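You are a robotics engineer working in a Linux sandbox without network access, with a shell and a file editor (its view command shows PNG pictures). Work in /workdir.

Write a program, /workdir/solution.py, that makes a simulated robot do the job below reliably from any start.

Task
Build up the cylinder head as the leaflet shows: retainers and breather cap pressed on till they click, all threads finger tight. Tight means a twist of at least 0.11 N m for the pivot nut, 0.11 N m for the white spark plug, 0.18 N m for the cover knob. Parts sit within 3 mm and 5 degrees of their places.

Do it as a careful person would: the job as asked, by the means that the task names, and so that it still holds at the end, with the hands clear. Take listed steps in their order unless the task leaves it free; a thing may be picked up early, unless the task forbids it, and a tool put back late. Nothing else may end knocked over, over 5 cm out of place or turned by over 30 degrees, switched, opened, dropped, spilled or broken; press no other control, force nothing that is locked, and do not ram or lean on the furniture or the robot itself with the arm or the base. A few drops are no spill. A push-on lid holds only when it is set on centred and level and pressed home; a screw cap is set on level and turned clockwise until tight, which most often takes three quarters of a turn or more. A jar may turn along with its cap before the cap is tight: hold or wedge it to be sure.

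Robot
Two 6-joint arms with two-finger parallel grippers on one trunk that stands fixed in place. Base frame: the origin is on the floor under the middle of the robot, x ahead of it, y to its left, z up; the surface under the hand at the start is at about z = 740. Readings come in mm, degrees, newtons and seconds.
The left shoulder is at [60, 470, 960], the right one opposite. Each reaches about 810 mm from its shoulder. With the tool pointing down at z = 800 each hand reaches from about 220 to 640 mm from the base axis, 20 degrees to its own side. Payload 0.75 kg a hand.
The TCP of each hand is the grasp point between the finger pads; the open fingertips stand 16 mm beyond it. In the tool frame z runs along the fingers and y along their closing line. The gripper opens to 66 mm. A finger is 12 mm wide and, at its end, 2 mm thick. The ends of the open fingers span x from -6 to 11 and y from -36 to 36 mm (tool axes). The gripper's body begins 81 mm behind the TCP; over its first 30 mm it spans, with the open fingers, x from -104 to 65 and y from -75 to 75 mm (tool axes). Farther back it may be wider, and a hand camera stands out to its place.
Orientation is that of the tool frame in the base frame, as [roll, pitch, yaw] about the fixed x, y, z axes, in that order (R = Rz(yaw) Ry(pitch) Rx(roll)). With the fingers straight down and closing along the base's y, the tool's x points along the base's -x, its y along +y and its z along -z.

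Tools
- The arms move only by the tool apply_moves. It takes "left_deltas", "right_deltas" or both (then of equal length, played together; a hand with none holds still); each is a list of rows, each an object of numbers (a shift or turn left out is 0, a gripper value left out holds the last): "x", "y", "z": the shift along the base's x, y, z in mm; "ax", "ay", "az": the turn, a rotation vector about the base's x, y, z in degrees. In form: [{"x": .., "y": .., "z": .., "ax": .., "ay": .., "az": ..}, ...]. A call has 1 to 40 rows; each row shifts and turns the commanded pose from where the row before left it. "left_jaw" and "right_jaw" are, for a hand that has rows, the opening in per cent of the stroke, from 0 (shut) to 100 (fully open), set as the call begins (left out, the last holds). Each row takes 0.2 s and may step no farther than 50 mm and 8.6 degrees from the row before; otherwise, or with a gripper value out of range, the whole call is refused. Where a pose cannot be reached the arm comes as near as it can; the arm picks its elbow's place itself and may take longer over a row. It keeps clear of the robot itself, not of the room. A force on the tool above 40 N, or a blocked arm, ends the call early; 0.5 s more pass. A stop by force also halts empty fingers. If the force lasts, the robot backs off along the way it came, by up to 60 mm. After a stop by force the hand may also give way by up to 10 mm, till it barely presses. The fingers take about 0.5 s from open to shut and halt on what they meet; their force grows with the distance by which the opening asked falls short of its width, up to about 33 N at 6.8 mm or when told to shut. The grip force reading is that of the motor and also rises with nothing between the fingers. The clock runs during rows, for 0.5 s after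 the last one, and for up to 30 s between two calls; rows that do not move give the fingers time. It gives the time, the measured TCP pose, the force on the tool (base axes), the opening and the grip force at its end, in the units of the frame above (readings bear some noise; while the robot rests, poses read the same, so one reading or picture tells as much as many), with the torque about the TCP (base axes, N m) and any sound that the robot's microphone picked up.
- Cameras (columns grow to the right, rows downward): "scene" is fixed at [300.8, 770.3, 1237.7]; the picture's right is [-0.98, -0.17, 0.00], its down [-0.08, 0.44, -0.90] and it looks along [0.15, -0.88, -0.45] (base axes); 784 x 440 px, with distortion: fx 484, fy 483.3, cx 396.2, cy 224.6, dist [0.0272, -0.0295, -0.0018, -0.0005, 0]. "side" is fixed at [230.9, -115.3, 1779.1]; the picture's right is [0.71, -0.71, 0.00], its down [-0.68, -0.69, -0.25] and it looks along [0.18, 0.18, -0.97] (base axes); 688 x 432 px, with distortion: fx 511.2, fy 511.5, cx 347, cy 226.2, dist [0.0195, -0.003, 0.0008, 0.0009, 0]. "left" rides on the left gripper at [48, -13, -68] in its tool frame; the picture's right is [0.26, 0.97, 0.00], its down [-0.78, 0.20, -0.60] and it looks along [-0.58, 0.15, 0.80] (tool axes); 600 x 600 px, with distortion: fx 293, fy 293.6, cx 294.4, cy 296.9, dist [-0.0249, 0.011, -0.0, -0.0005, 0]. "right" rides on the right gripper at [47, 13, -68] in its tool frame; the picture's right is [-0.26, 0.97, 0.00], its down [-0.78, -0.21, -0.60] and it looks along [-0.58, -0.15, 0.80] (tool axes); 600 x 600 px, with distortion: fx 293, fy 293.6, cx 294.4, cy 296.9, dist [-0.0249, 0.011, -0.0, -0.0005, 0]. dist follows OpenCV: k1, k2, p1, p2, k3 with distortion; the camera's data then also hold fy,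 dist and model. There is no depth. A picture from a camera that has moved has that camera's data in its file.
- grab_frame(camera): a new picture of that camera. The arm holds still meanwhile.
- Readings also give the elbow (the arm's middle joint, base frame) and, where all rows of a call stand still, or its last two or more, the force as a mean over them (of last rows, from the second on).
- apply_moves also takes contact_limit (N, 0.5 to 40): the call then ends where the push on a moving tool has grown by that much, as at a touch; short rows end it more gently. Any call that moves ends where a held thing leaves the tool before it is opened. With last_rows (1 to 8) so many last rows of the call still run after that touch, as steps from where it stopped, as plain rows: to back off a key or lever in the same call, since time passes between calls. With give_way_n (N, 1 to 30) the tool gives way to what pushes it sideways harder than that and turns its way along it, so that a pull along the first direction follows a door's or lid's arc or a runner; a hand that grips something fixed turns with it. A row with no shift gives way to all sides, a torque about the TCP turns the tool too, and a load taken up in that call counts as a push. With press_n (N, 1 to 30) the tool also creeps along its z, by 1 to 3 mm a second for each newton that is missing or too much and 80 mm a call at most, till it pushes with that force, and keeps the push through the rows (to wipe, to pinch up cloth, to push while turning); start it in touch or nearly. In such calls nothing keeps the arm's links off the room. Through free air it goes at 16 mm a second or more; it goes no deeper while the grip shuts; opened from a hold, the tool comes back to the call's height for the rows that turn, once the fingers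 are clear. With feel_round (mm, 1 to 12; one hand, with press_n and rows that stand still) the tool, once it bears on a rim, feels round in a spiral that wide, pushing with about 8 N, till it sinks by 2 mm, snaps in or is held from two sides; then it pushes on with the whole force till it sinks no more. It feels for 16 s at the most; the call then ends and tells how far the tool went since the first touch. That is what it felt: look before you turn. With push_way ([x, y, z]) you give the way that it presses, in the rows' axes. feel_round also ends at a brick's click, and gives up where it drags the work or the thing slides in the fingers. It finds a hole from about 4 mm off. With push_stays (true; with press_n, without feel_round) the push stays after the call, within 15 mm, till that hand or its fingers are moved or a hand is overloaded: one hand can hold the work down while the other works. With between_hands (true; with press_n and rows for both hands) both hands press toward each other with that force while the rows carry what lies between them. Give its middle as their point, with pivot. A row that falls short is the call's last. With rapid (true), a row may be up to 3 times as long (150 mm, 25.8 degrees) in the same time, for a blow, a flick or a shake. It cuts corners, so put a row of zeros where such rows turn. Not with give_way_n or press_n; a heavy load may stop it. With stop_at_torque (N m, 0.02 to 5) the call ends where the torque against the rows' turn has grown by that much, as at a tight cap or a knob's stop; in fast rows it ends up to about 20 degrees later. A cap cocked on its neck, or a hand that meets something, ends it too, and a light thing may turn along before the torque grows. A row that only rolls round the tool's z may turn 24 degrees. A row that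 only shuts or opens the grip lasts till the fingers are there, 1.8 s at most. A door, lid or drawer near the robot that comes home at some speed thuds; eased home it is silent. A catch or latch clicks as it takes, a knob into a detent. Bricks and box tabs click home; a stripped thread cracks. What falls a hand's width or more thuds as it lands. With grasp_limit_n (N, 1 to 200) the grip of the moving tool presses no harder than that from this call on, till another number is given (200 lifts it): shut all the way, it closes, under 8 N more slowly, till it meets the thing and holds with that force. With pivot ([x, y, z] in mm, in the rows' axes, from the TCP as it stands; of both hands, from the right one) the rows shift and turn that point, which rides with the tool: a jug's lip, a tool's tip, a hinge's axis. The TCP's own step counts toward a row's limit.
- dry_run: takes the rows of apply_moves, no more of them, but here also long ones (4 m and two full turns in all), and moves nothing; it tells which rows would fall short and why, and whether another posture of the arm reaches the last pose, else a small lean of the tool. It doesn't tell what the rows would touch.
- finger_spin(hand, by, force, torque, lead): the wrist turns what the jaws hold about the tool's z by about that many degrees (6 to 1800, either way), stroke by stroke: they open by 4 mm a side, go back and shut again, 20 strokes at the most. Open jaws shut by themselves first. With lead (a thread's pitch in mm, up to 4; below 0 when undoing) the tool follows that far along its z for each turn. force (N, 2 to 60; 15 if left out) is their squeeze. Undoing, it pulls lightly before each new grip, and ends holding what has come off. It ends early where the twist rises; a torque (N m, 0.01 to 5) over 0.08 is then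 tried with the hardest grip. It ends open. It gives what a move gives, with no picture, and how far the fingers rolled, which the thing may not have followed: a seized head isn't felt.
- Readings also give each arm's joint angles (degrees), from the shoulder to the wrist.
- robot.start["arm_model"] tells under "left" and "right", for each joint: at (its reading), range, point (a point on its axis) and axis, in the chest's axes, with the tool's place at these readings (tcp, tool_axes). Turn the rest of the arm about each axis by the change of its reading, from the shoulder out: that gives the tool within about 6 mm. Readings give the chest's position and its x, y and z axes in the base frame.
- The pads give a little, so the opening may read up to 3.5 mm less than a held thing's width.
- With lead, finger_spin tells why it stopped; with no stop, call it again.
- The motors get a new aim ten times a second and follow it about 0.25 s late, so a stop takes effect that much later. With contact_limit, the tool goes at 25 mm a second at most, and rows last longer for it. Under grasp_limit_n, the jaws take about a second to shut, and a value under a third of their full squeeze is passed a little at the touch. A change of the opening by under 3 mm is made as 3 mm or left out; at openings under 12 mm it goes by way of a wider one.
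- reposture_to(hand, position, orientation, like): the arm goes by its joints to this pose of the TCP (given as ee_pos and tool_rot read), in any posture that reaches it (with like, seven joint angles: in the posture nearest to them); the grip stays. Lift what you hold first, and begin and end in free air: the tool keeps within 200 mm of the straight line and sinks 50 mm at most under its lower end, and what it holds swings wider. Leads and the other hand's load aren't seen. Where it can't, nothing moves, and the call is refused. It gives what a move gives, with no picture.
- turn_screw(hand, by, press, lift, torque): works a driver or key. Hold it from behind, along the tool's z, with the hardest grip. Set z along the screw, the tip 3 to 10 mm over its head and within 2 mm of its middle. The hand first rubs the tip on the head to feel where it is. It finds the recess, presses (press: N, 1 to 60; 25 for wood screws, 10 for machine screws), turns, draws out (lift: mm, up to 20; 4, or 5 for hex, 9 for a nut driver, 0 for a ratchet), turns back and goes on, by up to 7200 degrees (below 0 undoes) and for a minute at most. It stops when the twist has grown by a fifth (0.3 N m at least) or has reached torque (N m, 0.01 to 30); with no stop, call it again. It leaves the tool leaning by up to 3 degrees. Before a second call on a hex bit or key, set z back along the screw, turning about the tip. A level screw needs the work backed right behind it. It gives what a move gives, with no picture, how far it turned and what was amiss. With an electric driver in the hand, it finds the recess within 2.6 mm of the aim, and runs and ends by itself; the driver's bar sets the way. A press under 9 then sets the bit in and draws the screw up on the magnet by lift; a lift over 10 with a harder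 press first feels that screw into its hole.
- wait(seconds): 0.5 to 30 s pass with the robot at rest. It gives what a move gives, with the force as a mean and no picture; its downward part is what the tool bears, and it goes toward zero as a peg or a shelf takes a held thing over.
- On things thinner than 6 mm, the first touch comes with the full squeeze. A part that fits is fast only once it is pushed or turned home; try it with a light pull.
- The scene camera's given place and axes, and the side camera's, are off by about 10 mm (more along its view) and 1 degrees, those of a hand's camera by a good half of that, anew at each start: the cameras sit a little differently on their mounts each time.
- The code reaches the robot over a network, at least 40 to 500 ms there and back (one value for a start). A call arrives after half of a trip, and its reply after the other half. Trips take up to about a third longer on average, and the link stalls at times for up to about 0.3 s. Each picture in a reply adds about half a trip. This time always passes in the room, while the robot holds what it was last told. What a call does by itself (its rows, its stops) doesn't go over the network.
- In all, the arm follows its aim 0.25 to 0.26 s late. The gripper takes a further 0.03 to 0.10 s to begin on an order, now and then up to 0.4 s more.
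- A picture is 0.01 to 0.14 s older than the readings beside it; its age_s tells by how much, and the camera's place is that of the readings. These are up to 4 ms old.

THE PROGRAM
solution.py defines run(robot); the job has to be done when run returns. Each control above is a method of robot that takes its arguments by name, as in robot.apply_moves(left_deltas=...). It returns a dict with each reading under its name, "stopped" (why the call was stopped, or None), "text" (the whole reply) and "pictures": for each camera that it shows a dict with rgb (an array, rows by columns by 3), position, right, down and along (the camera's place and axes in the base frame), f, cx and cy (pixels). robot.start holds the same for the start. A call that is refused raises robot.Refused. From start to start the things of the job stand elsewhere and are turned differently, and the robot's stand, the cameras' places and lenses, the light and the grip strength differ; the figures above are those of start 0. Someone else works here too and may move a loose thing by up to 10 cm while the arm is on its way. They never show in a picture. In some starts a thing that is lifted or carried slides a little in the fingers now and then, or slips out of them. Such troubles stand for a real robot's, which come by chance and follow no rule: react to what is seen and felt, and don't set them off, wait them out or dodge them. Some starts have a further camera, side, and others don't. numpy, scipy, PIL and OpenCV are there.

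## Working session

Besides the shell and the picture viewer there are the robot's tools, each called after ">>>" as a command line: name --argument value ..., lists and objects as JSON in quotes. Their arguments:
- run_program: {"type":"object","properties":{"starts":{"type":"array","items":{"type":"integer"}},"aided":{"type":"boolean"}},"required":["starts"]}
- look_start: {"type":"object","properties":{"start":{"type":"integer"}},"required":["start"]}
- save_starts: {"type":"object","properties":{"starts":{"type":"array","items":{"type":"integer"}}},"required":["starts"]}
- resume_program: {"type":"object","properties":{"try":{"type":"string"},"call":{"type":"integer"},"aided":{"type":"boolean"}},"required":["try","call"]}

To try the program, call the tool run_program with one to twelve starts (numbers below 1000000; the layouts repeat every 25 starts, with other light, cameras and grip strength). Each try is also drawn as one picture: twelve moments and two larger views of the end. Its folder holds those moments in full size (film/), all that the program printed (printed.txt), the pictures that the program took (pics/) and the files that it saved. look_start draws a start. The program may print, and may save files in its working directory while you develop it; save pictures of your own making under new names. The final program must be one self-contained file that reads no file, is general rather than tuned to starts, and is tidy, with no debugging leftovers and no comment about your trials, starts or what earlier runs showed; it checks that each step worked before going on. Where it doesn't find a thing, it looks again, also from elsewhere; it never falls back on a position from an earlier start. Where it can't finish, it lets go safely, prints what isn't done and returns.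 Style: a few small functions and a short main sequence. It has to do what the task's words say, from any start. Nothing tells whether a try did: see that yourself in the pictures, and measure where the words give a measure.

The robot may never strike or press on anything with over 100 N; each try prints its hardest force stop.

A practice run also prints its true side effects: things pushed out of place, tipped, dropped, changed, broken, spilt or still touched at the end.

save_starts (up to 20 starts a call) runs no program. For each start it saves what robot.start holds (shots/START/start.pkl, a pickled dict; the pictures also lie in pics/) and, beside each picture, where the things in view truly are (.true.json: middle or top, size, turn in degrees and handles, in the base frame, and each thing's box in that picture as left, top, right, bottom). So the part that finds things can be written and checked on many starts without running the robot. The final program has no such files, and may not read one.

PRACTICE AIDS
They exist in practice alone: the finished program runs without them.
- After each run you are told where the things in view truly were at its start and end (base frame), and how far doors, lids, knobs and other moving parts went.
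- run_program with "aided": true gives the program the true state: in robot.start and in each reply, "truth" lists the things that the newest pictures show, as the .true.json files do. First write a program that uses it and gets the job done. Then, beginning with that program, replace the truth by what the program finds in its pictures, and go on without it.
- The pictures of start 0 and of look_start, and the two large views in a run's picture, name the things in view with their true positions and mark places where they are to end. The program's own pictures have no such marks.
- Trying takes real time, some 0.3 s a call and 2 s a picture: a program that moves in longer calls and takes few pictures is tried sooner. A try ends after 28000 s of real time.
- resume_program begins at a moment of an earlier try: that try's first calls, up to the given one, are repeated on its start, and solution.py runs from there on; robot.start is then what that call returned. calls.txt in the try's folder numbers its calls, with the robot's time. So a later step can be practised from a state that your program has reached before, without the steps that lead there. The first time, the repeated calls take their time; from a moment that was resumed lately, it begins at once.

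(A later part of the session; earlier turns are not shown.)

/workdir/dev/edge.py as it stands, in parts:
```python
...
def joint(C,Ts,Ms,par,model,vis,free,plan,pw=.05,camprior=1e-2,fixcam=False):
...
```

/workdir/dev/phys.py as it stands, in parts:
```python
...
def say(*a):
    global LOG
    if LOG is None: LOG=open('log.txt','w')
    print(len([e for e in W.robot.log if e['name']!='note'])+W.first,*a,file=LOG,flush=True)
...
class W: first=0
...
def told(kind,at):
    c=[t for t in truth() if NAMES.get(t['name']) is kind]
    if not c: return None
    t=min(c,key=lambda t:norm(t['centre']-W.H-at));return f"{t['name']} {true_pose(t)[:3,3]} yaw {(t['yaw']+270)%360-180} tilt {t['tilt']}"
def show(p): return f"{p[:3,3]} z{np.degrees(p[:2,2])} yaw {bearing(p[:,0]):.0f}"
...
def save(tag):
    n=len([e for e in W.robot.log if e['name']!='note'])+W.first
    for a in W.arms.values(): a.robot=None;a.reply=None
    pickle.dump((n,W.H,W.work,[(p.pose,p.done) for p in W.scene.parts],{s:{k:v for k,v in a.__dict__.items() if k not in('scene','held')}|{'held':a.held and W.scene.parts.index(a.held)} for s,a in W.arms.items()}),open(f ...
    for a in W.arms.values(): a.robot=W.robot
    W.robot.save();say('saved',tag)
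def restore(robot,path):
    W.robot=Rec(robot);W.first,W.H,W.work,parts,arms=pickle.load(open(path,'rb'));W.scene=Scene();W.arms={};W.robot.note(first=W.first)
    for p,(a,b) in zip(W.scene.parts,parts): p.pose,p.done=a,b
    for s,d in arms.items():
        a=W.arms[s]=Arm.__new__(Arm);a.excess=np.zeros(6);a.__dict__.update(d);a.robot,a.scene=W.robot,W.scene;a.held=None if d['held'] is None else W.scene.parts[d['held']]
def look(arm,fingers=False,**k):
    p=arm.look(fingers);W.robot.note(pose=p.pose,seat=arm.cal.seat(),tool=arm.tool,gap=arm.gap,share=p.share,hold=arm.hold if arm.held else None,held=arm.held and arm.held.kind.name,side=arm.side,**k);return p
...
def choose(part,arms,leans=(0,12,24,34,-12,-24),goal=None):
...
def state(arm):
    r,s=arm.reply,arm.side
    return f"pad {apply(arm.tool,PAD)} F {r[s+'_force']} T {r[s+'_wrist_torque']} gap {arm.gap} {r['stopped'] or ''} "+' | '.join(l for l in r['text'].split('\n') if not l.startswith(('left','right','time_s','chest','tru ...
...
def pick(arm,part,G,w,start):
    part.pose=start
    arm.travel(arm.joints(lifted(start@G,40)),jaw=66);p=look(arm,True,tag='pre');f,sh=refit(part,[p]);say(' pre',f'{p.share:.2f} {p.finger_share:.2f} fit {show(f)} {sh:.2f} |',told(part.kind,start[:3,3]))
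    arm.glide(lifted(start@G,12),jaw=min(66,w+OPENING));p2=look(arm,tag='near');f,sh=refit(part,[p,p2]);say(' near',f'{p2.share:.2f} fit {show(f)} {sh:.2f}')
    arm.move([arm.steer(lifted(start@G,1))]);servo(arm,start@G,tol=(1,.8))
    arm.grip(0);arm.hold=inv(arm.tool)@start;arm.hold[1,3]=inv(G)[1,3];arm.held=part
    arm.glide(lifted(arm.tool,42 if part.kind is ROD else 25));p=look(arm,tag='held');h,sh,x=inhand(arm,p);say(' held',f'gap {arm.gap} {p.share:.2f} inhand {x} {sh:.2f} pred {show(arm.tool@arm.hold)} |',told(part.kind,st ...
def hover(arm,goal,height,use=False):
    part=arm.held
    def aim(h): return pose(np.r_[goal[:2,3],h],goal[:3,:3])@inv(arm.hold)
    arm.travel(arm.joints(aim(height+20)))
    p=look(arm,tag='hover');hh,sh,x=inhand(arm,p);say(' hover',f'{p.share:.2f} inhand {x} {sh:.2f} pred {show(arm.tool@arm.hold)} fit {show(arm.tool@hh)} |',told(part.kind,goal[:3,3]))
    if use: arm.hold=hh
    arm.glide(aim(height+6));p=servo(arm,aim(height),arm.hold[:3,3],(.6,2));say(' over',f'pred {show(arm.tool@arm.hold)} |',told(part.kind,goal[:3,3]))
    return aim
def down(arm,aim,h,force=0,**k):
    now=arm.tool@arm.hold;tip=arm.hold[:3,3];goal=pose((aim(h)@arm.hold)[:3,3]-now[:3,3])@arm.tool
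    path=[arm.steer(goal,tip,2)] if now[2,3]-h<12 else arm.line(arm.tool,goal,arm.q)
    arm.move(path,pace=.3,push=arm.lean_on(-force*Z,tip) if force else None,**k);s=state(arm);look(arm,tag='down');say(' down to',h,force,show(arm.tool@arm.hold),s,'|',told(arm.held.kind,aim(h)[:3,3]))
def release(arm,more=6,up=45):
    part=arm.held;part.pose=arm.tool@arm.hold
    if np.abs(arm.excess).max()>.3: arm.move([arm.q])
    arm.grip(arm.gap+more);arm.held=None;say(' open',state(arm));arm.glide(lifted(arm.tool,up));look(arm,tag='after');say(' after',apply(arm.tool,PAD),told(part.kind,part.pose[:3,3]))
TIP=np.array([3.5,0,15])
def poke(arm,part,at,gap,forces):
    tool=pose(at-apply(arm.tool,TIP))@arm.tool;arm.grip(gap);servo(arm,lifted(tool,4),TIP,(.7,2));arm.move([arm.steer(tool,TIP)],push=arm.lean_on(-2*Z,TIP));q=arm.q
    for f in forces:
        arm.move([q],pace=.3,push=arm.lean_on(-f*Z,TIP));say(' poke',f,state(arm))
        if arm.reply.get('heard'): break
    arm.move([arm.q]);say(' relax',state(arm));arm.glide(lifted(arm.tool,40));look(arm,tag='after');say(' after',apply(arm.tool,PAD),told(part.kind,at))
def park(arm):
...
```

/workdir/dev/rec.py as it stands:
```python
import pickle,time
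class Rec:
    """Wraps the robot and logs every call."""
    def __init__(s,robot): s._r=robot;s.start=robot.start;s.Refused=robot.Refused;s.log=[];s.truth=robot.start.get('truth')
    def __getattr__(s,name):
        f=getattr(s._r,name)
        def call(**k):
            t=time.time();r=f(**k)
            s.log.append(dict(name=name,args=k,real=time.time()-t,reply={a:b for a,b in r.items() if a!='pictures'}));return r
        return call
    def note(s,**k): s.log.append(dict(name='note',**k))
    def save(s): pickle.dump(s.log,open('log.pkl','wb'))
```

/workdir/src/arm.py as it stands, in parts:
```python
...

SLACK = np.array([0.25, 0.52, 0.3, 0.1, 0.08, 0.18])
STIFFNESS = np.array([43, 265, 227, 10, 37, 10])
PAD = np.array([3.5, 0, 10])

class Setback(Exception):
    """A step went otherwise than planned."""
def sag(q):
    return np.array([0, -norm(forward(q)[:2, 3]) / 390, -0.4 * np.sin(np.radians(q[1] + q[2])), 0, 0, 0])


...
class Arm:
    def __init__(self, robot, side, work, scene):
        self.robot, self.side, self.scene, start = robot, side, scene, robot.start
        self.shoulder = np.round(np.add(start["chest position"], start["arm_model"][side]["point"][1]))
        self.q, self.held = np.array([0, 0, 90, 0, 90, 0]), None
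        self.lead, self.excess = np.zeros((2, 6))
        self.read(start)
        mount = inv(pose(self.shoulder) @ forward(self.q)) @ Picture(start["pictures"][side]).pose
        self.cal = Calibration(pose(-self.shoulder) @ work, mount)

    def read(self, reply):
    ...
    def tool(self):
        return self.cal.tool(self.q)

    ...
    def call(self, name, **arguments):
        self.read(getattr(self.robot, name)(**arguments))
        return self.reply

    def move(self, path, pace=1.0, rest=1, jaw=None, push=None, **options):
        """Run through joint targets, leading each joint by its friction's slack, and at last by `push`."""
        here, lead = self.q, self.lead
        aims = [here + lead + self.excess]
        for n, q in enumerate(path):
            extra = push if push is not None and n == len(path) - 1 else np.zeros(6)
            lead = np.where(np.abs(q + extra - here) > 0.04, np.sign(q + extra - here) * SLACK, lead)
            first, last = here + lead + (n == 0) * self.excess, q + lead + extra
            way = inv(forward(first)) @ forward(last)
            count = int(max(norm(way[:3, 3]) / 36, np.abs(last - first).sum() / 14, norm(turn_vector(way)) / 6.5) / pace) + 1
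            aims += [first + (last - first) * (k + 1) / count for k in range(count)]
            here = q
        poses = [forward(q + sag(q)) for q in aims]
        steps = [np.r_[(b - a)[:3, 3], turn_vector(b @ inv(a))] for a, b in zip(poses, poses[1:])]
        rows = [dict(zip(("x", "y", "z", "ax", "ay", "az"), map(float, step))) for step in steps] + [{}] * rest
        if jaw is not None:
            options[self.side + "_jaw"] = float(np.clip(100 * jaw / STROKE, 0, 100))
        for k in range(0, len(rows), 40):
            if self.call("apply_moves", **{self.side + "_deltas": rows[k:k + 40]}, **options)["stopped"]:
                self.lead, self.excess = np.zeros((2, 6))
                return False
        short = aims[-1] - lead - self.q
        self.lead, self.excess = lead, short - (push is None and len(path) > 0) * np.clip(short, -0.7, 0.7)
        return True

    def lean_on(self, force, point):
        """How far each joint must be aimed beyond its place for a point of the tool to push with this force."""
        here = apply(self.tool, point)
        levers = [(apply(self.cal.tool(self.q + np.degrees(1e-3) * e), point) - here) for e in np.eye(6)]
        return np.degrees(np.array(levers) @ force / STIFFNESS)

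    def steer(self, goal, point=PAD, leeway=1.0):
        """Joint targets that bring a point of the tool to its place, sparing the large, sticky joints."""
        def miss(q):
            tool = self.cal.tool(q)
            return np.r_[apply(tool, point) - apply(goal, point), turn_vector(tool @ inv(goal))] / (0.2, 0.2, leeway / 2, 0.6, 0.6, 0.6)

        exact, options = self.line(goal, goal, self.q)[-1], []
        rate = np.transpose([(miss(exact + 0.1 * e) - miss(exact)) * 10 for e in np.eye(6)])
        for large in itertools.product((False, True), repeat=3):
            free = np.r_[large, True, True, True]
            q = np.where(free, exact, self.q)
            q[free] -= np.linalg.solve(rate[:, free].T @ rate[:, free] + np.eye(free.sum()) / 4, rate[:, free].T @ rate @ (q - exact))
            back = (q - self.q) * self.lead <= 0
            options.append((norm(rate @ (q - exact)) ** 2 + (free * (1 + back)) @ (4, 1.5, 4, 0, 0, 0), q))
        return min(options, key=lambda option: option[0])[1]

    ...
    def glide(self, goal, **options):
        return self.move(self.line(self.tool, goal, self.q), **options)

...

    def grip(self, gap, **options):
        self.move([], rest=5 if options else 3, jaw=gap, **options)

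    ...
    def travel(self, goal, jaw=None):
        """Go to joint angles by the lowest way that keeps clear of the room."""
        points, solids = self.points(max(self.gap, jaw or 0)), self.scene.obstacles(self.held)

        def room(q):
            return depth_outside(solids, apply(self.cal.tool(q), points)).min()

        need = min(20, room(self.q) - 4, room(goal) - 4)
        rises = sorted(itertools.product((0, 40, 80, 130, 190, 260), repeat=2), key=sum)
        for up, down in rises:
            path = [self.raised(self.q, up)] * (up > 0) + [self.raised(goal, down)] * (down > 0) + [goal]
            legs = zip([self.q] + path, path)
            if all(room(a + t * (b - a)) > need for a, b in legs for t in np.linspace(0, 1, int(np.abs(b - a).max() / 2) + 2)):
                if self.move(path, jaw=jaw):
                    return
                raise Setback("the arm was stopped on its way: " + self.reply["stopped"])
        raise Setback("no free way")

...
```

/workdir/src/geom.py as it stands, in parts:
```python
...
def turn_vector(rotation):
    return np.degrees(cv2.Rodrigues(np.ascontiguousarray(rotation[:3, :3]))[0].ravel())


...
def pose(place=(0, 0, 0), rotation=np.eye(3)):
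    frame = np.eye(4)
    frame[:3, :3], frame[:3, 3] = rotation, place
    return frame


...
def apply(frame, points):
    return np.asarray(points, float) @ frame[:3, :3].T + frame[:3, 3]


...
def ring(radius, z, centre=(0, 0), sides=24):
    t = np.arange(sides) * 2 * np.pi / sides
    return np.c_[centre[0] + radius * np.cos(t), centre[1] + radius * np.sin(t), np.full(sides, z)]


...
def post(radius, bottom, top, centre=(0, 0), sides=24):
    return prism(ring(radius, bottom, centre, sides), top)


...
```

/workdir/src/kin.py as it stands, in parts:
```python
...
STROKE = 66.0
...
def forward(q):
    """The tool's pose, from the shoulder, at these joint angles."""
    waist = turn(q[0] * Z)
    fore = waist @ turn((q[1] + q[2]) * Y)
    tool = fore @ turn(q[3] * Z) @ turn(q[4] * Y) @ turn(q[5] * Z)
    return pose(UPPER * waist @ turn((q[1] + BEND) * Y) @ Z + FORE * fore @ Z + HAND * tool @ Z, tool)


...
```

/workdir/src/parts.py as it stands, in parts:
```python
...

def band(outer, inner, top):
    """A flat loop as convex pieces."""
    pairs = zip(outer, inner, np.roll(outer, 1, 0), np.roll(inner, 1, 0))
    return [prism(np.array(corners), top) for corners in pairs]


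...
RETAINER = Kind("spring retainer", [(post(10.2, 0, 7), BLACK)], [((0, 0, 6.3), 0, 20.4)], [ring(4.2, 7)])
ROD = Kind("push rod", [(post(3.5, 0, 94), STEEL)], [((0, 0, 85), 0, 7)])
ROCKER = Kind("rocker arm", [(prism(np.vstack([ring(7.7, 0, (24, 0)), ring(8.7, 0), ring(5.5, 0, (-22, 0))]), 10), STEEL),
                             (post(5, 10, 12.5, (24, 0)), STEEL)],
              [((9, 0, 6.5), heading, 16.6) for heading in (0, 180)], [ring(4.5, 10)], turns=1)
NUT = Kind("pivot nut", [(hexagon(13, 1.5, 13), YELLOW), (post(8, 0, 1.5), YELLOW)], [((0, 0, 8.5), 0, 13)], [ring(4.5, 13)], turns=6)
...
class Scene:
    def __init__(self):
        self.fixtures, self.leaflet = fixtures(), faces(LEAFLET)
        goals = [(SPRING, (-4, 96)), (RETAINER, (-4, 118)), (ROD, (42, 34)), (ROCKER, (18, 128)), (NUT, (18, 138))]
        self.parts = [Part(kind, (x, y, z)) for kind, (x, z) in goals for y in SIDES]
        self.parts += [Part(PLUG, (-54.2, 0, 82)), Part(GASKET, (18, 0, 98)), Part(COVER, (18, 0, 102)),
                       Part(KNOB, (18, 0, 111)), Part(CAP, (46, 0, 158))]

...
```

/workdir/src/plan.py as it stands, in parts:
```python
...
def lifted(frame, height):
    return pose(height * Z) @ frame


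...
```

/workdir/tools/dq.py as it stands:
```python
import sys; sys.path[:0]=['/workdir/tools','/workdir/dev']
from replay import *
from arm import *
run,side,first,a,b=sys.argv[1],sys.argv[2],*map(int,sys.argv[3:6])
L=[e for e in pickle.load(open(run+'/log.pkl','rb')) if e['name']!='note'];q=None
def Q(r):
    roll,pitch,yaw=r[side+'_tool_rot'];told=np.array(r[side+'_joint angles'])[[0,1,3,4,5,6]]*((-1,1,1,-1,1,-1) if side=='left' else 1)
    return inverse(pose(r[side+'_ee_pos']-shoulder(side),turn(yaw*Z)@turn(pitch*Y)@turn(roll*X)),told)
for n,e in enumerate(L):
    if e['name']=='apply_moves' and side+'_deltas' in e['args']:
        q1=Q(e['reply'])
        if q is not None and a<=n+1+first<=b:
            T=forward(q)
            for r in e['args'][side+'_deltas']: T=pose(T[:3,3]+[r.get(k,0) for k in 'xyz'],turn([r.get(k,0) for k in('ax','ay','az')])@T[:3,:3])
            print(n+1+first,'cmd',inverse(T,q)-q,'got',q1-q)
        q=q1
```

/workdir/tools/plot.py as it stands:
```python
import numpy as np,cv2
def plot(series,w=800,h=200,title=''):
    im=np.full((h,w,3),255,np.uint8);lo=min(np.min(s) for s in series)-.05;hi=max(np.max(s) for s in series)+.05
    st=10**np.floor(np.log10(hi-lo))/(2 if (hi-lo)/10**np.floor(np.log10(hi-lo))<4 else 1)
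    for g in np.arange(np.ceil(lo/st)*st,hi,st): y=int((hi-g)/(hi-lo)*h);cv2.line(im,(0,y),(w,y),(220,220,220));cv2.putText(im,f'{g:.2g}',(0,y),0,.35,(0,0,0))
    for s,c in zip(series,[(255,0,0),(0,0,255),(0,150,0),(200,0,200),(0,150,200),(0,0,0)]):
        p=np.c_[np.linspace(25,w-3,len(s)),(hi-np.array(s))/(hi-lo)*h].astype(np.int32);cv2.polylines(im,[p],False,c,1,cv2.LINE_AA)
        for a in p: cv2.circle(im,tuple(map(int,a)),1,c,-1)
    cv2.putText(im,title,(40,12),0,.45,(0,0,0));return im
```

View /workdir/v/a.png

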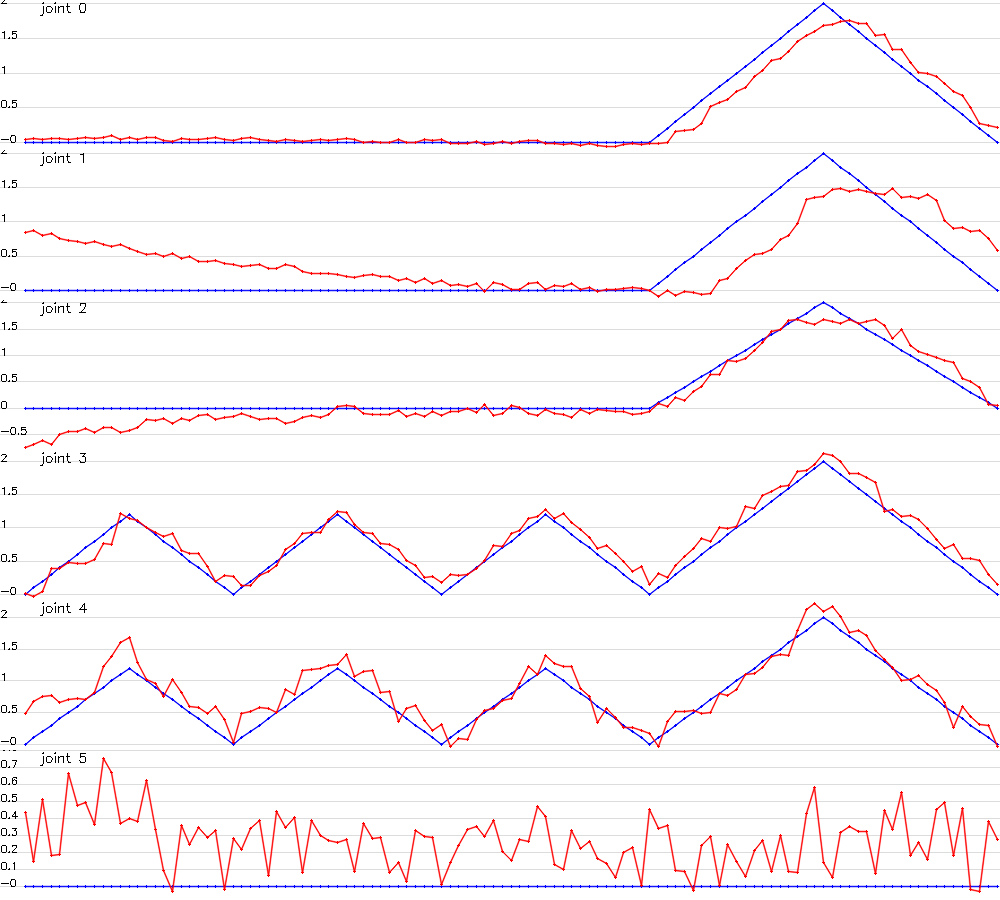

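```bash
cd /workdir
python - <<'E'
s=open('src/arm.py').read()
a=s.index('    def move(self');b=s.index('    def lean_on(self')
s=s[:a]+'''    def move(self, path, pace=1.0, rest=1, jaw=None, push=np.zeros(6), trust=0.7, **options):
        """Run through joint targets, leading each joint by its friction's slack, and at last by `push`.

        What the joints then fall short, up to `trust` degrees, is put down to sag and not to a touch.
        """
        here, aims, step = self.q, [self.aim], np.zeros(6)
        for n, q in enumerate(path):
            q = q + push * (n == len(path) - 1)
            step, first = np.sign(q - here) * (np.abs(q - here) > 0.04), aims[-1]
            last = np.where(step, q + step * SLACK, np.clip(first, q - SLACK, q + SLACK))
            way = inv(forward(first)) @ forward(last)
            count = int(max(norm(way[:3, 3]) / 36, np.abs(last - first).sum() / 14, norm(turn_vector(way)) / 6.5) / pace) + 1
            aims += [first + (last - first) * (k + 1) / count for k in range(count)]
            here = q
        if path and np.abs(aims[-1] - aims[-2]).max() < 2 and not push.any():
            aims.insert(-1, aims[-1] + JOG)
        poses = [forward(q + sag(q)) for q in aims]
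        steps = [np.r_[(b - a)[:3, 3], turn_vector(b @ inv(a))] for a, b in zip(poses, poses[1:])]
        rows = [dict(zip(("x", "y", "z", "ax", "ay", "az"), map(float, row))) for row in steps] + [{}] * rest
        if jaw is not None:
            options[self.side + "_jaw"] = float(np.clip(100 * jaw / STROKE, 0, 100))
        for k in range(0, len(rows), 40):
            if self.call("apply_moves", **{self.side + "_deltas": rows[k:k + 40]}, **options)["stopped"]:
                self.aim = self.q - sag(self.q)
                return False
        self.aim = aims[-1] - np.abs(step) * np.clip(here - self.q, -trust, trust) * (not push.any())
        return True

'''+s[b:]
s=s.replace("        self.lead, self.excess = np.zeros((2, 6))\n        self.read(start)\n","        self.read(start)\n        self.aim = self.q\n")
s=s.replace("PAD = np","JOG = np.array([0, 0, 0, 0, 0, 3])  # a brief roll makes the arm take up the smallest of steps\nPAD = np")
s=s.replace('''    def grip(self''','''    def rise(self, height, **options):
        """Straight up, making sure that the hand does get there."""
        goal = pose(height * Z) @ self.tool
        for _ in range(4):
            self.glide(goal, trust=9, **options)
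            if (goal - self.tool)[2, 3] < 7:
                return
        raise Setback("the hand does not come free")

    def grip(self''')
s=s.replace("        need = min(20, room(self.q) - 4, room(goal) - 4)\n","        if room(self.q) < 6:\n            self.rise(45)\n        need = max(1, min(20, room(self.q) - 4, room(goal) - 4))\n")
s=s.replace("if self.move(path, jaw=jaw):","if self.move(path, jaw=jaw, rest=2, trust=2):")
open('src/arm.py','w').write(s)
s=open('src/parts.py').read()
s=s.replace('[(post(3.5, 0, 94), STEEL)]','[(lathe((1, 0), (2.6, 0.8), (3.5, 2.5), (3.5, 91.5), (2.6, 93.2), (1, 94)), STEEL)]')
s=s.replace('def band(','''def lathe(*profile):
    return np.vstack([ring(radius, z) for radius, z in profile])


def band(''')
s=s.replace("(RETAINER, (-4, 118)), (ROD, (42, 34))","(RETAINER, (-4, 118.5)), (ROD, (42, 39))")
open('src/parts.py','w').write(s)
s=open('dev/phys.py').read()
s=s.replace("a.excess=np.zeros(6);a.__dict__.update(d);","a.__dict__.update(d);a.aim=d['aim'] if 'aim' in d else d['q']+d['lead']+d['excess'];")
s=s.replace("push=arm.lean_on(-force*Z,tip) if force else None,**k)","push=arm.lean_on(-force*Z,tip),trust=0,**k)")
s=s.replace("    if np.abs(arm.excess).max()>.3: arm.move([arm.q])\n","    if (np.abs(arm.aim-arm.q)-SLACK).max()>.3: arm.move([arm.q],trust=0)\n")
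s=s.replace("arm.glide(lifted(arm.tool,up))","arm.rise(up)").replace("arm.glide(lifted(arm.tool,40));look","arm.rise(40);look").replace("arm.glide(lifted(arm.tool,42 if part.kind is ROD else 25))","arm.rise(42 if part.kind is ROD else 25)")
s=s.replace("def poke(arm,part,at,gap,forces):\n","def poke(arm,part,at,gap,forces):\n    TIP=np.array([3.5-4.9*np.clip(arm.tool[2,0]*15,-1,1),0,15])\n")
s=s.replace("def hover(arm,goal,height,use=False)","def hover(arm,goal,height,use=True)")
s=s.replace("    arm.move(path,pace=.3,push","    if now[2,3]>getattr(W,'last',999)+6: raise Setback('blocked')\n    W.last=h\n    arm.move(path,pace=.3,push").replace("    part=arm.held\n    def aim","    part=arm.held;W.last=999\n    def aim")
s+='''def spin(arm,**k):
    r=arm.call('finger_spin',hand=arm.side,**k);arm.aim=arm.q-sag(arm.q);say(' spin',k,state(arm));look(arm,tag='spun');say('   ',told(arm.held.kind,apply(arm.tool,PAD)))
'''
open('dev/phys.py','w').write(s)
E
cat > solution.py <<'E'
import sys; sys.path.insert(0,'/workdir/dev')
from phys import *
def run(robot):
    try:
        restore(robot,'/workdir/runs/010_start3/state_3.pkl');L,R=W.arms['left'],W.arms['right'];P=W.scene.parts
        if P[6].pose[0,3]>100: P[6].pose,P[7].pose=P[7].pose,P[6].pose
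        poke(L,P[3],np.array([-4,-20,126.5]),12.5,(15,20,25))
        for n,top in((4,99),(5,99),(6,148),(8,148)):
            part=P[n];c=choose(part,[L]);say(part.kind.name,c and (c[0],c[6],show(c[4]),show(c[5])))
            _,arm,G,w,start,goal,lean=c
            if part.kind is NUT: G=G@pose((3.5,0,0))
            pick(arm,part,G,w,start);aim=hover(arm,goal,top+3)
            if part.kind is ROD:
                for h in(91,60,42,36): down(arm,aim,h)
                release(arm)
            if part.kind is ROCKER:
                for h in(142,134,128): down(arm,aim,h)
                release(arm)
            if part.kind is NUT:
                save('nut')
                for h in(146,142): down(arm,aim,h)
                for k in range(3): spin(arm,by=360,force=15,torque=.15,lead=1.25)
                release(arm)
            save(str(n))
    finally: W.robot.save()
E
```

```text
(no output)
```

>>> resume_program --try "010_start3" --call 147 --aided true

```text
start 3: the program crashed; ended at 222 s after 85 calls; force stops 0; side effects: rocker rod1 is still touched; picture: runs/013_start3/film.png
truly, at the start (base frame, mm): valve spring middle [290.0, 207.0, 761.0], turned 69.0 degrees; push rod middle [485.0, 250.0, 797.0], turned -90.0 degrees; rocker arm middle [533.0, 294.0, 756.0], turned -118.0 degrees; valve spring middle [275.0, 22.0, 761.0], turned -178.0 degrees; push rod middle [485.0, 300.0, 797.0], turned -90.0 degrees; rocker arm middle [370.0, 252.0, 757.0], turned -163.0 degrees; cork gasket middle [330.0, -65.0, 760.0], turned -90.0 degrees; rocker cover middle [338.0, -186.0, 783.0], turned 1.0 degrees; spring retainer middle [258.0, 97.0, 754.0], turned 1.0 degrees; pivot nut middle [375.0, 358.0, 757.0], turned 21.0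 degrees; spring retainer middle [452.0, 244.0, 754.0], turned -170.0 degrees; pivot nut middle [462.0, 412.0, 757.0], turned 70.0 degrees; white spark plug middle [541.0, -4.0, 751.0], turned -5.0 degrees; cover knob middle [536.0, -147.0, 753.0], turned -127.0 degrees; breather cap middle [553.0, 64.0, 749.0], turned -2.0 degrees; cylinder head middle [405.0, 100.0, 824.0], turned -90.0 degrees
truly, at the end (base frame, mm): valve spring middle [401.0, 120.0, 857.0], turned 60.0 degrees; push rod middle [447.0, 121.0, 835.0], turned -25.0 degrees; rocker arm middle [533.0, 294.0, 756.0], turned -118.0 degrees; valve spring middle [401.0, 81.0, 857.0], turned -120.0 degrees; push rod middle [448.0, 79.0, 864.0], turned -69.0 degrees; rocker arm middle [370.0, 252.0, 757.0], turned -163.0 degrees; cork gasket middle [330.0, -65.0, 760.0], turned -90.0 degrees; rocker cover middle [338.0, -186.0, 783.0], turned 1.0 degrees; spring retainer middle [401.0, 120.0, 872.0], turned 46.0 degrees; pivot nut middle [375.0, 358.0, 757.0], turned 21.0 degrees; spring retainer middle [401.0, 80.0, 872.0], turned 177.0 degrees; pivot nut middle [462.0, 412.0, 757.0], turned 70.0 degrees; white spark plug middle [542.0, -4.0, 750.0], turned -5.0 degrees; cover knob middle [537.0, -148.0, 754.0], turned -58.0 degrees; breather cap middle [553.0, 64.0, 749.0], turned -2.0 degrees; cylinder head middle [405.0, 100.0, 824.0], turned -90.0 degrees
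Traceback (most recent call last):
  File "solution.py", line 14, in run
    for h in(91,60,42,36): down(arm,aim,h)
                           ~~~~^^^^^^^^^^^
  File "/workdir/dev/phys.py", line 95, in down
    if now[2,3]>getattr(W,'last',999)+6: raise Setback('blocked')
                                         ^^^^^^^^^^^^^^^^^^^^^^^^
arm.Setback: blocked
```

```bash
cd /workdir && cut -c1-400 runs/013_start3/log.txt
```

```text
158   servo 0.83 [  6.1  -2.8 -31. ] >[ 0.1  1.9 -5.9] [ 0.2  1.9 -5.7] >[-1.8  0.1 -0.8] [-1.9  0.3 -1. ] >[ 1.1  0.3 -0.3] [ 1.   0.3 -0.5] >[-0.3 -0.9  1.1] [-0.3 -0.8  0.8] >[ 0.5 -0.9  1.4]
160  poke 15 pad [ -1.1 -19.9 131. ] F [1.2, 0.6, 14.1] T [-0.05, 0.04, -0.13] gap 12.9  heard: snap
161  relax pad [ -1.  -20.1 131.1] F [1.1, -1.4, 4.0] T [-0.15, 0.04, -0.1] gap 12.9  
163  after [ -2.7 -17.9 166.4] spring retainer [ -4.  -20.  118.5] yaw -93.0 tilt 0
163 push rod (np.float64(0.9801228423052528), 0, '[ 80. 150.   0.] z[0. 0.] yaw -75', '[42. 20. 39.] z[0. 0.] yaw 0')
165  pre 0.87 0.95 fit [ 82.2 147.6   0.2] z[-1.1  1.8] yaw -75 0.91 | push rod [ 80. 150.   0.] yaw 0.0 tilt 0
167  near 0.87 fit [ 81.1 149.4   0.3] z[-0.4  0.6] yaw -75 0.85
178   servo 0.88 [1.5 0.6 0.5] >[ 1.1 -1.3  1.7] [ 0.5 -1.7  1.4] >[ 1.7 -0.1  1.7] [ 1.3 -0.5  1.8] >[ 1.3 -1.6  1.5] [ 0.8 -1.6  1.5] >[ 0.3  1.3 -0.3] [ 0.   1.2 -0.3] >[ 1.2 -1.4 -0.3]
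181  held gap 5.4 0.90 inhand [ 0.   0.4  0.  -0.3 -2.6 -1.4] 0.91 pred [ 74.9 154.   37.5] z[ 0.5 -0.7] yaw -75 | push rod [ 80. 200.   0.] yaw 0.0 tilt 0
183  hover 0.87 inhand [ 0.2  0.5 -0.4 -0.1 -2.6 -0.9] 0.90 pred [ 43.8  17.  128.6] z[-0.4  0.4] yaw -0 fit [ 47.4  17.7 129.2] z[-3.   0.3] yaw 1 | push rod [ 44.  18. 128.] yaw 70.0 tilt 3
194   servo 0.82 [-0.7 -0.9 -4.6] >[ 3.3 -3.4  2.3] [ 2.7 -3.3  2.5] >[-0.6 -0.8  3.3] [-0.8 -0.5  3. ] >[ 3.8 -2.5  1.3] [ 3.5 -2.3  0.7] >[-0.6 -1.1  1. ] [-0.9 -0.9  0.6] >[ 1.4 -1.3  0.2]
194  over pred [ 40.6  21.3 101.8] z[ 0.8 -0.6] yaw 0 | push rod [ 42.  20. 101.] yaw 69.0 tilt 0
196  down to 91 0 [41.5 20.7 89.2] z[ 1.2 -1. ] yaw -0 pad [ 41.7  19.6 174.2] F [-11.8, 8.7, -1.6] T [-0.09, -0.14, -0.09] gap 5.4   | push rod [42. 20. 89.] yaw 69.0 tilt 1
198  down to 60 0 [42.4 20.5 60.3] z[ 1.1 -1.1] yaw -1 pad [ 42.2  19.3 145.2] F [1.1, -1.0, 3.5] T [0.16, 0.14, -0.09] gap 5.4   | push rod [43. 20. 60.] yaw 67.0 tilt 2
200  down to 42 0 [42.2 20.7 45.5] z[ 1.  -1.1] yaw -1 pad [ 41.7  19.1 130.3] F [0.5, 0.9, 5.5] T [0.16, 0.1, -0.16] gap 5.4   | push rod [42. 20. 45.] yaw 67.0 tilt 1
202  down to 36 0 [41.1 21.2 38.3] z[ 1.5 -1.5] yaw -2 pad [ 41.4  19.4 123.2] F [-10.2, 10.1, 3.3] T [-0.12, -0.09, -0.1] gap 5.4   | push rod [42. 20. 38.] yaw 65.0 tilt 1
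204  open pad [ 40.9  19.4 122.8] F [-0.6, 1.0, 1.7] T [-0.09, -0.07, -0.1] gap 11.4  
206  after [ 37.8  19.6 161.7] push rod [42. 20. 38.] yaw 65.0 tilt 0
206 saved 4
206 push rod (np.float64(0.8853118452606773), 0, '[ 80. 200.   0.] z[0. 0.] yaw -15', '[ 42. -20.  39.] z[0. 0.] yaw 0')
208  pre 0.95 1.00 fit [ 81.6 201.1  -0. ] z[-0.7 -0.3] yaw -14 0.86 | push rod [ 80. 200.   0.] yaw 0.0 tilt 0
210  near 0.97 fit [ 81.2 200.9   0.1] z[-0.5 -0.2] yaw -16 0.76
212   servo 0.93 [0.2 0.  0. ]
215  held gap 5.4 0.98 inhand [ 0.3  0.1 -0.4  0.1 -1.   0.2] 0.77 pred [ 78.7 200.9  39.8] z[ 0.6 -0.3] yaw -15 | push rod [ 79. 200.  40.] yaw 5.0 tilt 1
217  hover 0.91 inhand [ 0.2  0.1 -0.1  0.  -1.  -0. ] 0.92 pred [ 41.1 -24.  125.6] z[-0.3  0.1] yaw -1 fit [ 42.4 -24.  125.8] z[-1.3  0.2] yaw -0 | push rod [42. 21. 38.] yaw 65.0 tilt 0
228   servo 0.89 [-2.1  0.  -6.5] >[ 3.3 -2.9  2.5] [ 3.2 -2.7  2.4] >[-0.5 -0.4 -0.7] [-0.7  0.2 -0.7] >[-0.3  0.2 -1.5] [-0.6  0.5 -1.7] >[ 0.1 -0.3 -3.8] [-0.1 -0.1 -4. ] >[-0.9  1.2 -0.3]
228  over pred [ 42.9 -21.2 102.3] z[ 0.3 -0.3] yaw -0 | push rod [42. 21. 38.] yaw 65.0 tilt 0
230  down to 91 0 [ 42.5 -19.8  91. ] z[ 0.9 -1.1] yaw -0 pad [ 43.  -21.5 175.7] F [-12.9, 11.9, -2.9] T [-0.03, 0.02, -0.07] gap 5.4   | push rod [ 43. -20.  91.] yaw 20.0 tilt 1
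232  down to 60 0 [ 44.5 -21.   66.6] z[ 0.4 -0.7] yaw -0 pad [ 44.1 -21.7 151.3] F [2.3, -1.9, 0.7] T [0.0, -0.1, -0.11] gap 5.5   | push rod [ 43. -21.  67.] yaw 21.0 tilt 3
```

```bash
cd /workdir && python tools/dq.py runs/013_start3 left 147 166 232
```

```text
166 cmd [-0.52  2.32  2.8  -0.08 -4.48  0.03] got [ 0.01  2.37  2.5  -0.07 -4.23  0.29]
168 cmd [-0.    1.48 -0.08 -0.65 -0.45  0.37] got [-0.01  1.34  0.39 -0.78 -0.76  1.13]
170 cmd [ 0.01 -1.03  0.04  0.76 -0.18 -1.08] got [-0.04  0.1   0.11  0.81 -0.2  -1.28]
172 cmd [-0.01 -0.13  0.01 -0.4  -0.11  0.52] got [-0.06 -0.03  0.08 -0.23 -0.11  0.24]
174 cmd [ 0.01 -0.18  0.01  0.36 -0.21 -0.59] got [ 0.02 -0.04  0.05  0.38  0.04 -0.35]
176 cmd [-0.01 -0.13  0.01 -0.37 -0.26  0.46] got [-0.01 -0.19 -0.06 -0.64 -0.41  0.77]
178 cmd [ 0.01  0.02  0.    0.62  0.32 -1.04] got [-0.01 -0.09  0.16  0.68  0.38 -1.41]
179 cmd [ 0.  0.  0. -0.  0.  0.] got [ 0.02 -0.04  0.04  0.15 -0.15  0.05]
180 cmd [-0.   -3.69 -2.31  0.    5.91  0.05] got [-0.03 -3.29 -1.95  0.26  6.01 -0.17]
182 cmd [-13.39   4.25 -21.89  -3.37  15.89 -87.99] got [-14.31   6.17 -28.35  -0.67  20.45 -89.05]
184 cmd [ 1.01  2.13  0.3  -1.32  0.03  1.85] got [ 0.7   2.43  0.01 -1.39  0.32  1.82]
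186 cmd [-0.01  0.65 -0.27 -0.19  0.29 -0.57] got [-0.01  0.68  0.18 -0.1   0.4  -0.66]
188 cmd [-0.02 -1.22  0.09 -0.07 -0.54  0.79] got [ 0.01  0.02  0.08  0.06 -0.99  0.7 ]
190 cmd [ 0.   -0.23  0.05 -0.2   0.49 -0.63] got [-0.01 -0.35  0.29 -0.34  0.71 -0.41]
192 cmd [-0.01  0.13 -0.04  0.36 -0.7   0.48] got [ 0.02  0.03 -0.16  0.32 -0.65  0.41]
194 cmd [ 0.01  0.03  0.   -0.39  0.14 -0.6 ] got [ 0.    0.07 -0.22 -0.24  0.49 -0.7 ]
195 cmd [-0.    2.35 -0.36  0.01 -0.3   0.39] got [ 0.03  1.31  0.09  0.03 -0.73  0.7 ]
197 cmd [-0.01  1.4   3.81  0.1  -4.5   0.84] got [-0.02  0.96  3.78  0.13 -4.65  0.88]
199 cmd [-0.53  0.78  2.01  0.12 -2.79  0.33] got [-0.03  0.4   2.09  0.   -2.62  0.36]
201 cmd [ 0.03  0.72 -0.13 -0.05 -0.28  0.77] got [-0.03  0.73  0.09  0.04 -0.29  0.71]
203 cmd [-0.   -0.2  -0.09  0.14  0.51  0.23] got [-0.02  0.11 -0.2   0.03  0.23  0.18]
204 cmd [ 0.  0.  0. -0. -0.  0.] got [-0.   -0.05  0.13 -0.01 -0.08 -0.1 ]
205 cmd [ 0.   -2.94 -5.75 -0.    7.29 -0.15] got [-0.23 -1.15 -5.19  0.02  7.24 -0.45]
207 cmd [ 19.43 -14.28  33.22   3.62 -23.95  31.33] got [ 19.56 -15.67  33.22   1.62 -23.33  32.31]
209 cmd [ 0.04  4.43  1.23  0.14 -3.9  -0.56] got [ 0.06  3.13  1.58  0.26 -4.27 -0.11]
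211 cmd [-0.03  1.43 -0.06 -0.25 -0.45 -0.15] got [-0.04  1.48 -0.03 -0.14 -0.46 -0.07]
213 cmd [ 0.  0. -0. -0.  0.  0.] got [ 0.    0.06 -0.04 -0.03  0.17 -0.09]
214 cmd [-0.01 -4.57 -3.38  0.    6.63  0.01] got [ 0.07 -2.99 -3.09  0.05  6.69 -0.2 ]
216 cmd [-23.18  18.2  -47.23  -2.06  28.38 -37.88] got [-23.43  19.73 -51.8   -0.22  30.91 -37.73]
218 cmd [ 0.8  -0.89  3.78 -0.39 -2.32  0.58] got [ 0.64 -0.12  3.56 -0.42 -2.73  0.03]
220 cmd [-0.02  1.98 -0.53 -0.33  0.5   0.09] got [-0.01  0.83  0.21 -0.37  0.68  0.59]
222 cmd [ 0.   -1.18 -0.05  0.25 -0.69 -0.87] got [ 0.05  0.01 -0.69  0.08 -0.33 -0.88]
224 cmd [-0.01  0.27 -0.74 -0.2   0.59  0.74] got [-0.01  0.2  -0.55 -0.1   0.37  0.77]
226 cmd [ 0.01 -0.   -0.07  0.03  0.15 -0.74] got [ 0.   -0.06 -0.31  0.03  0.42 -0.7 ]
228 cmd [-0.01  1.59 -0.84  0.02  0.06  0.68] got [-0.01  0.48 -0.24 -0.03 -0.29  0.79]
229 cmd [ 0.    1.24 -0.16  0.2  -0.01 -0.  ] got [ 0.03  1.25 -0.18  0.07 -0.02 -0.22]
231 cmd [-0.02 -1.31  6.51 -0.   -6.19 -0.19] got [ 0.01 -1.15  6.81  0.13 -6.37 -0.16]
```

```bash
cd /workdir && python - <<'E'
s=open('src/arm.py').read()
s=s.replace("last = np.where(step, q + step * SLACK, np.clip(first, q - SLACK, q + SLACK))","last = q + step * SLACK")
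s=s.replace("SLACK = np.array([0.25, 0.52, 0.3, 0.1, 0.08, 0.18])","SLACK = np.array([0.25, 0.56, 0.28, 0.04, 0.02, 0.12])")
s=s.replace("            back = (q - self.q) * self.lead <= 0\n","").replace("(free * (1 + back)) @ (4, 1.5, 4, 0, 0, 0)","free @ (5, 2, 8, 0, 0, 0)")
open('src/arm.py','w').write(s)
s=open('src/parts.py').read()
s=s.replace("(ROD, (42, 39))","(ROD, (42, 38))")
open('src/parts.py','w').write(s)
s=open('dev/phys.py').read()
s=s.replace("W.last',999)+6","W.last',999)+9")
open('dev/phys.py','w').write(s)
s=open('solution.py').read()
s=s.replace("010_start3/state_3","013_start3/state_4").replace("        poke(L,P[3],np.array([-4,-20,126.5]),12.5,(15,20,25))\n","").replace("(4,99),","").replace("for h in(91,60,42,36): down(arm,aim,h)","down(arm,aim,91);down(arm,aim,38,2)")
open('solution.py','w').write(s)
E
```

```text
(no output)
```

>>> resume_program --try "013_start3" --call 206 --aided true

```text
start 3: the program ran to its end; ended at 335 s after 101 calls; force stops 0; side effects: none; picture: runs/014_start3/film.png
truly, at the start (base frame, mm): valve spring middle [290.0, 207.0, 761.0], turned 69.0 degrees; push rod middle [485.0, 250.0, 797.0], turned -90.0 degrees; rocker arm middle [533.0, 294.0, 756.0], turned -118.0 degrees; valve spring middle [275.0, 22.0, 761.0], turned -178.0 degrees; push rod middle [485.0, 300.0, 797.0], turned -90.0 degrees; rocker arm middle [370.0, 252.0, 757.0], turned -163.0 degrees; cork gasket middle [330.0, -65.0, 760.0], turned -90.0 degrees; rocker cover middle [338.0, -186.0, 783.0], turned 1.0 degrees; spring retainer middle [258.0, 97.0, 754.0], turned 1.0 degrees; pivot nut middle [375.0, 358.0, 757.0], turned 21.0 degrees; spring retainer middle [452.0, 244.0, 754.0], turned -170.0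 degrees; pivot nut middle [462.0, 412.0, 757.0], turned 70.0 degrees; white spark plug middle [541.0, -4.0, 751.0], turned -5.0 degrees; cover knob middle [536.0, -147.0, 753.0], turned -127.0 degrees; breather cap middle [553.0, 64.0, 749.0], turned -2.0 degrees; cylinder head middle [405.0, 100.0, 824.0], turned -90.0 degrees
truly, at the end (base frame, mm): valve spring middle [401.0, 120.0, 857.0], turned 60.0 degrees; push rod middle [447.0, 120.0, 835.0], turned -25.0 degrees; rocker arm middle [533.0, 294.0, 756.0], turned -118.0 degrees; valve spring middle [401.0, 81.0, 857.0], turned -120.0 degrees; push rod middle [555.0, 104.0, 743.0], turned -24.0 degrees; rocker arm middle [425.0, 120.0, 885.0], turned -89.0 degrees; cork gasket middle [330.0, -65.0, 760.0], turned -90.0 degrees; rocker cover middle [338.0, -186.0, 783.0], turned 1.0 degrees; spring retainer middle [401.0, 120.0, 872.0], turned 46.0 degrees; pivot nut middle [423.0, 120.0, 903.0], turned -26.0 degrees; spring retainer middle [401.0, 80.0, 872.0], turned 177.0 degrees; pivot nut middle [462.0, 412.0, 757.0], turned 70.0 degrees; white spark plug middle [542.0, -4.0, 750.0], turned -5.0 degrees; cover knob middle [537.0, -148.0, 754.0], turned -58.0 degrees; breather cap middle [553.0, 55.0, 749.0], turned -95.0 degrees; cylinder head middle [405.0, 100.0, 824.0], turned -90.0 degrees
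```

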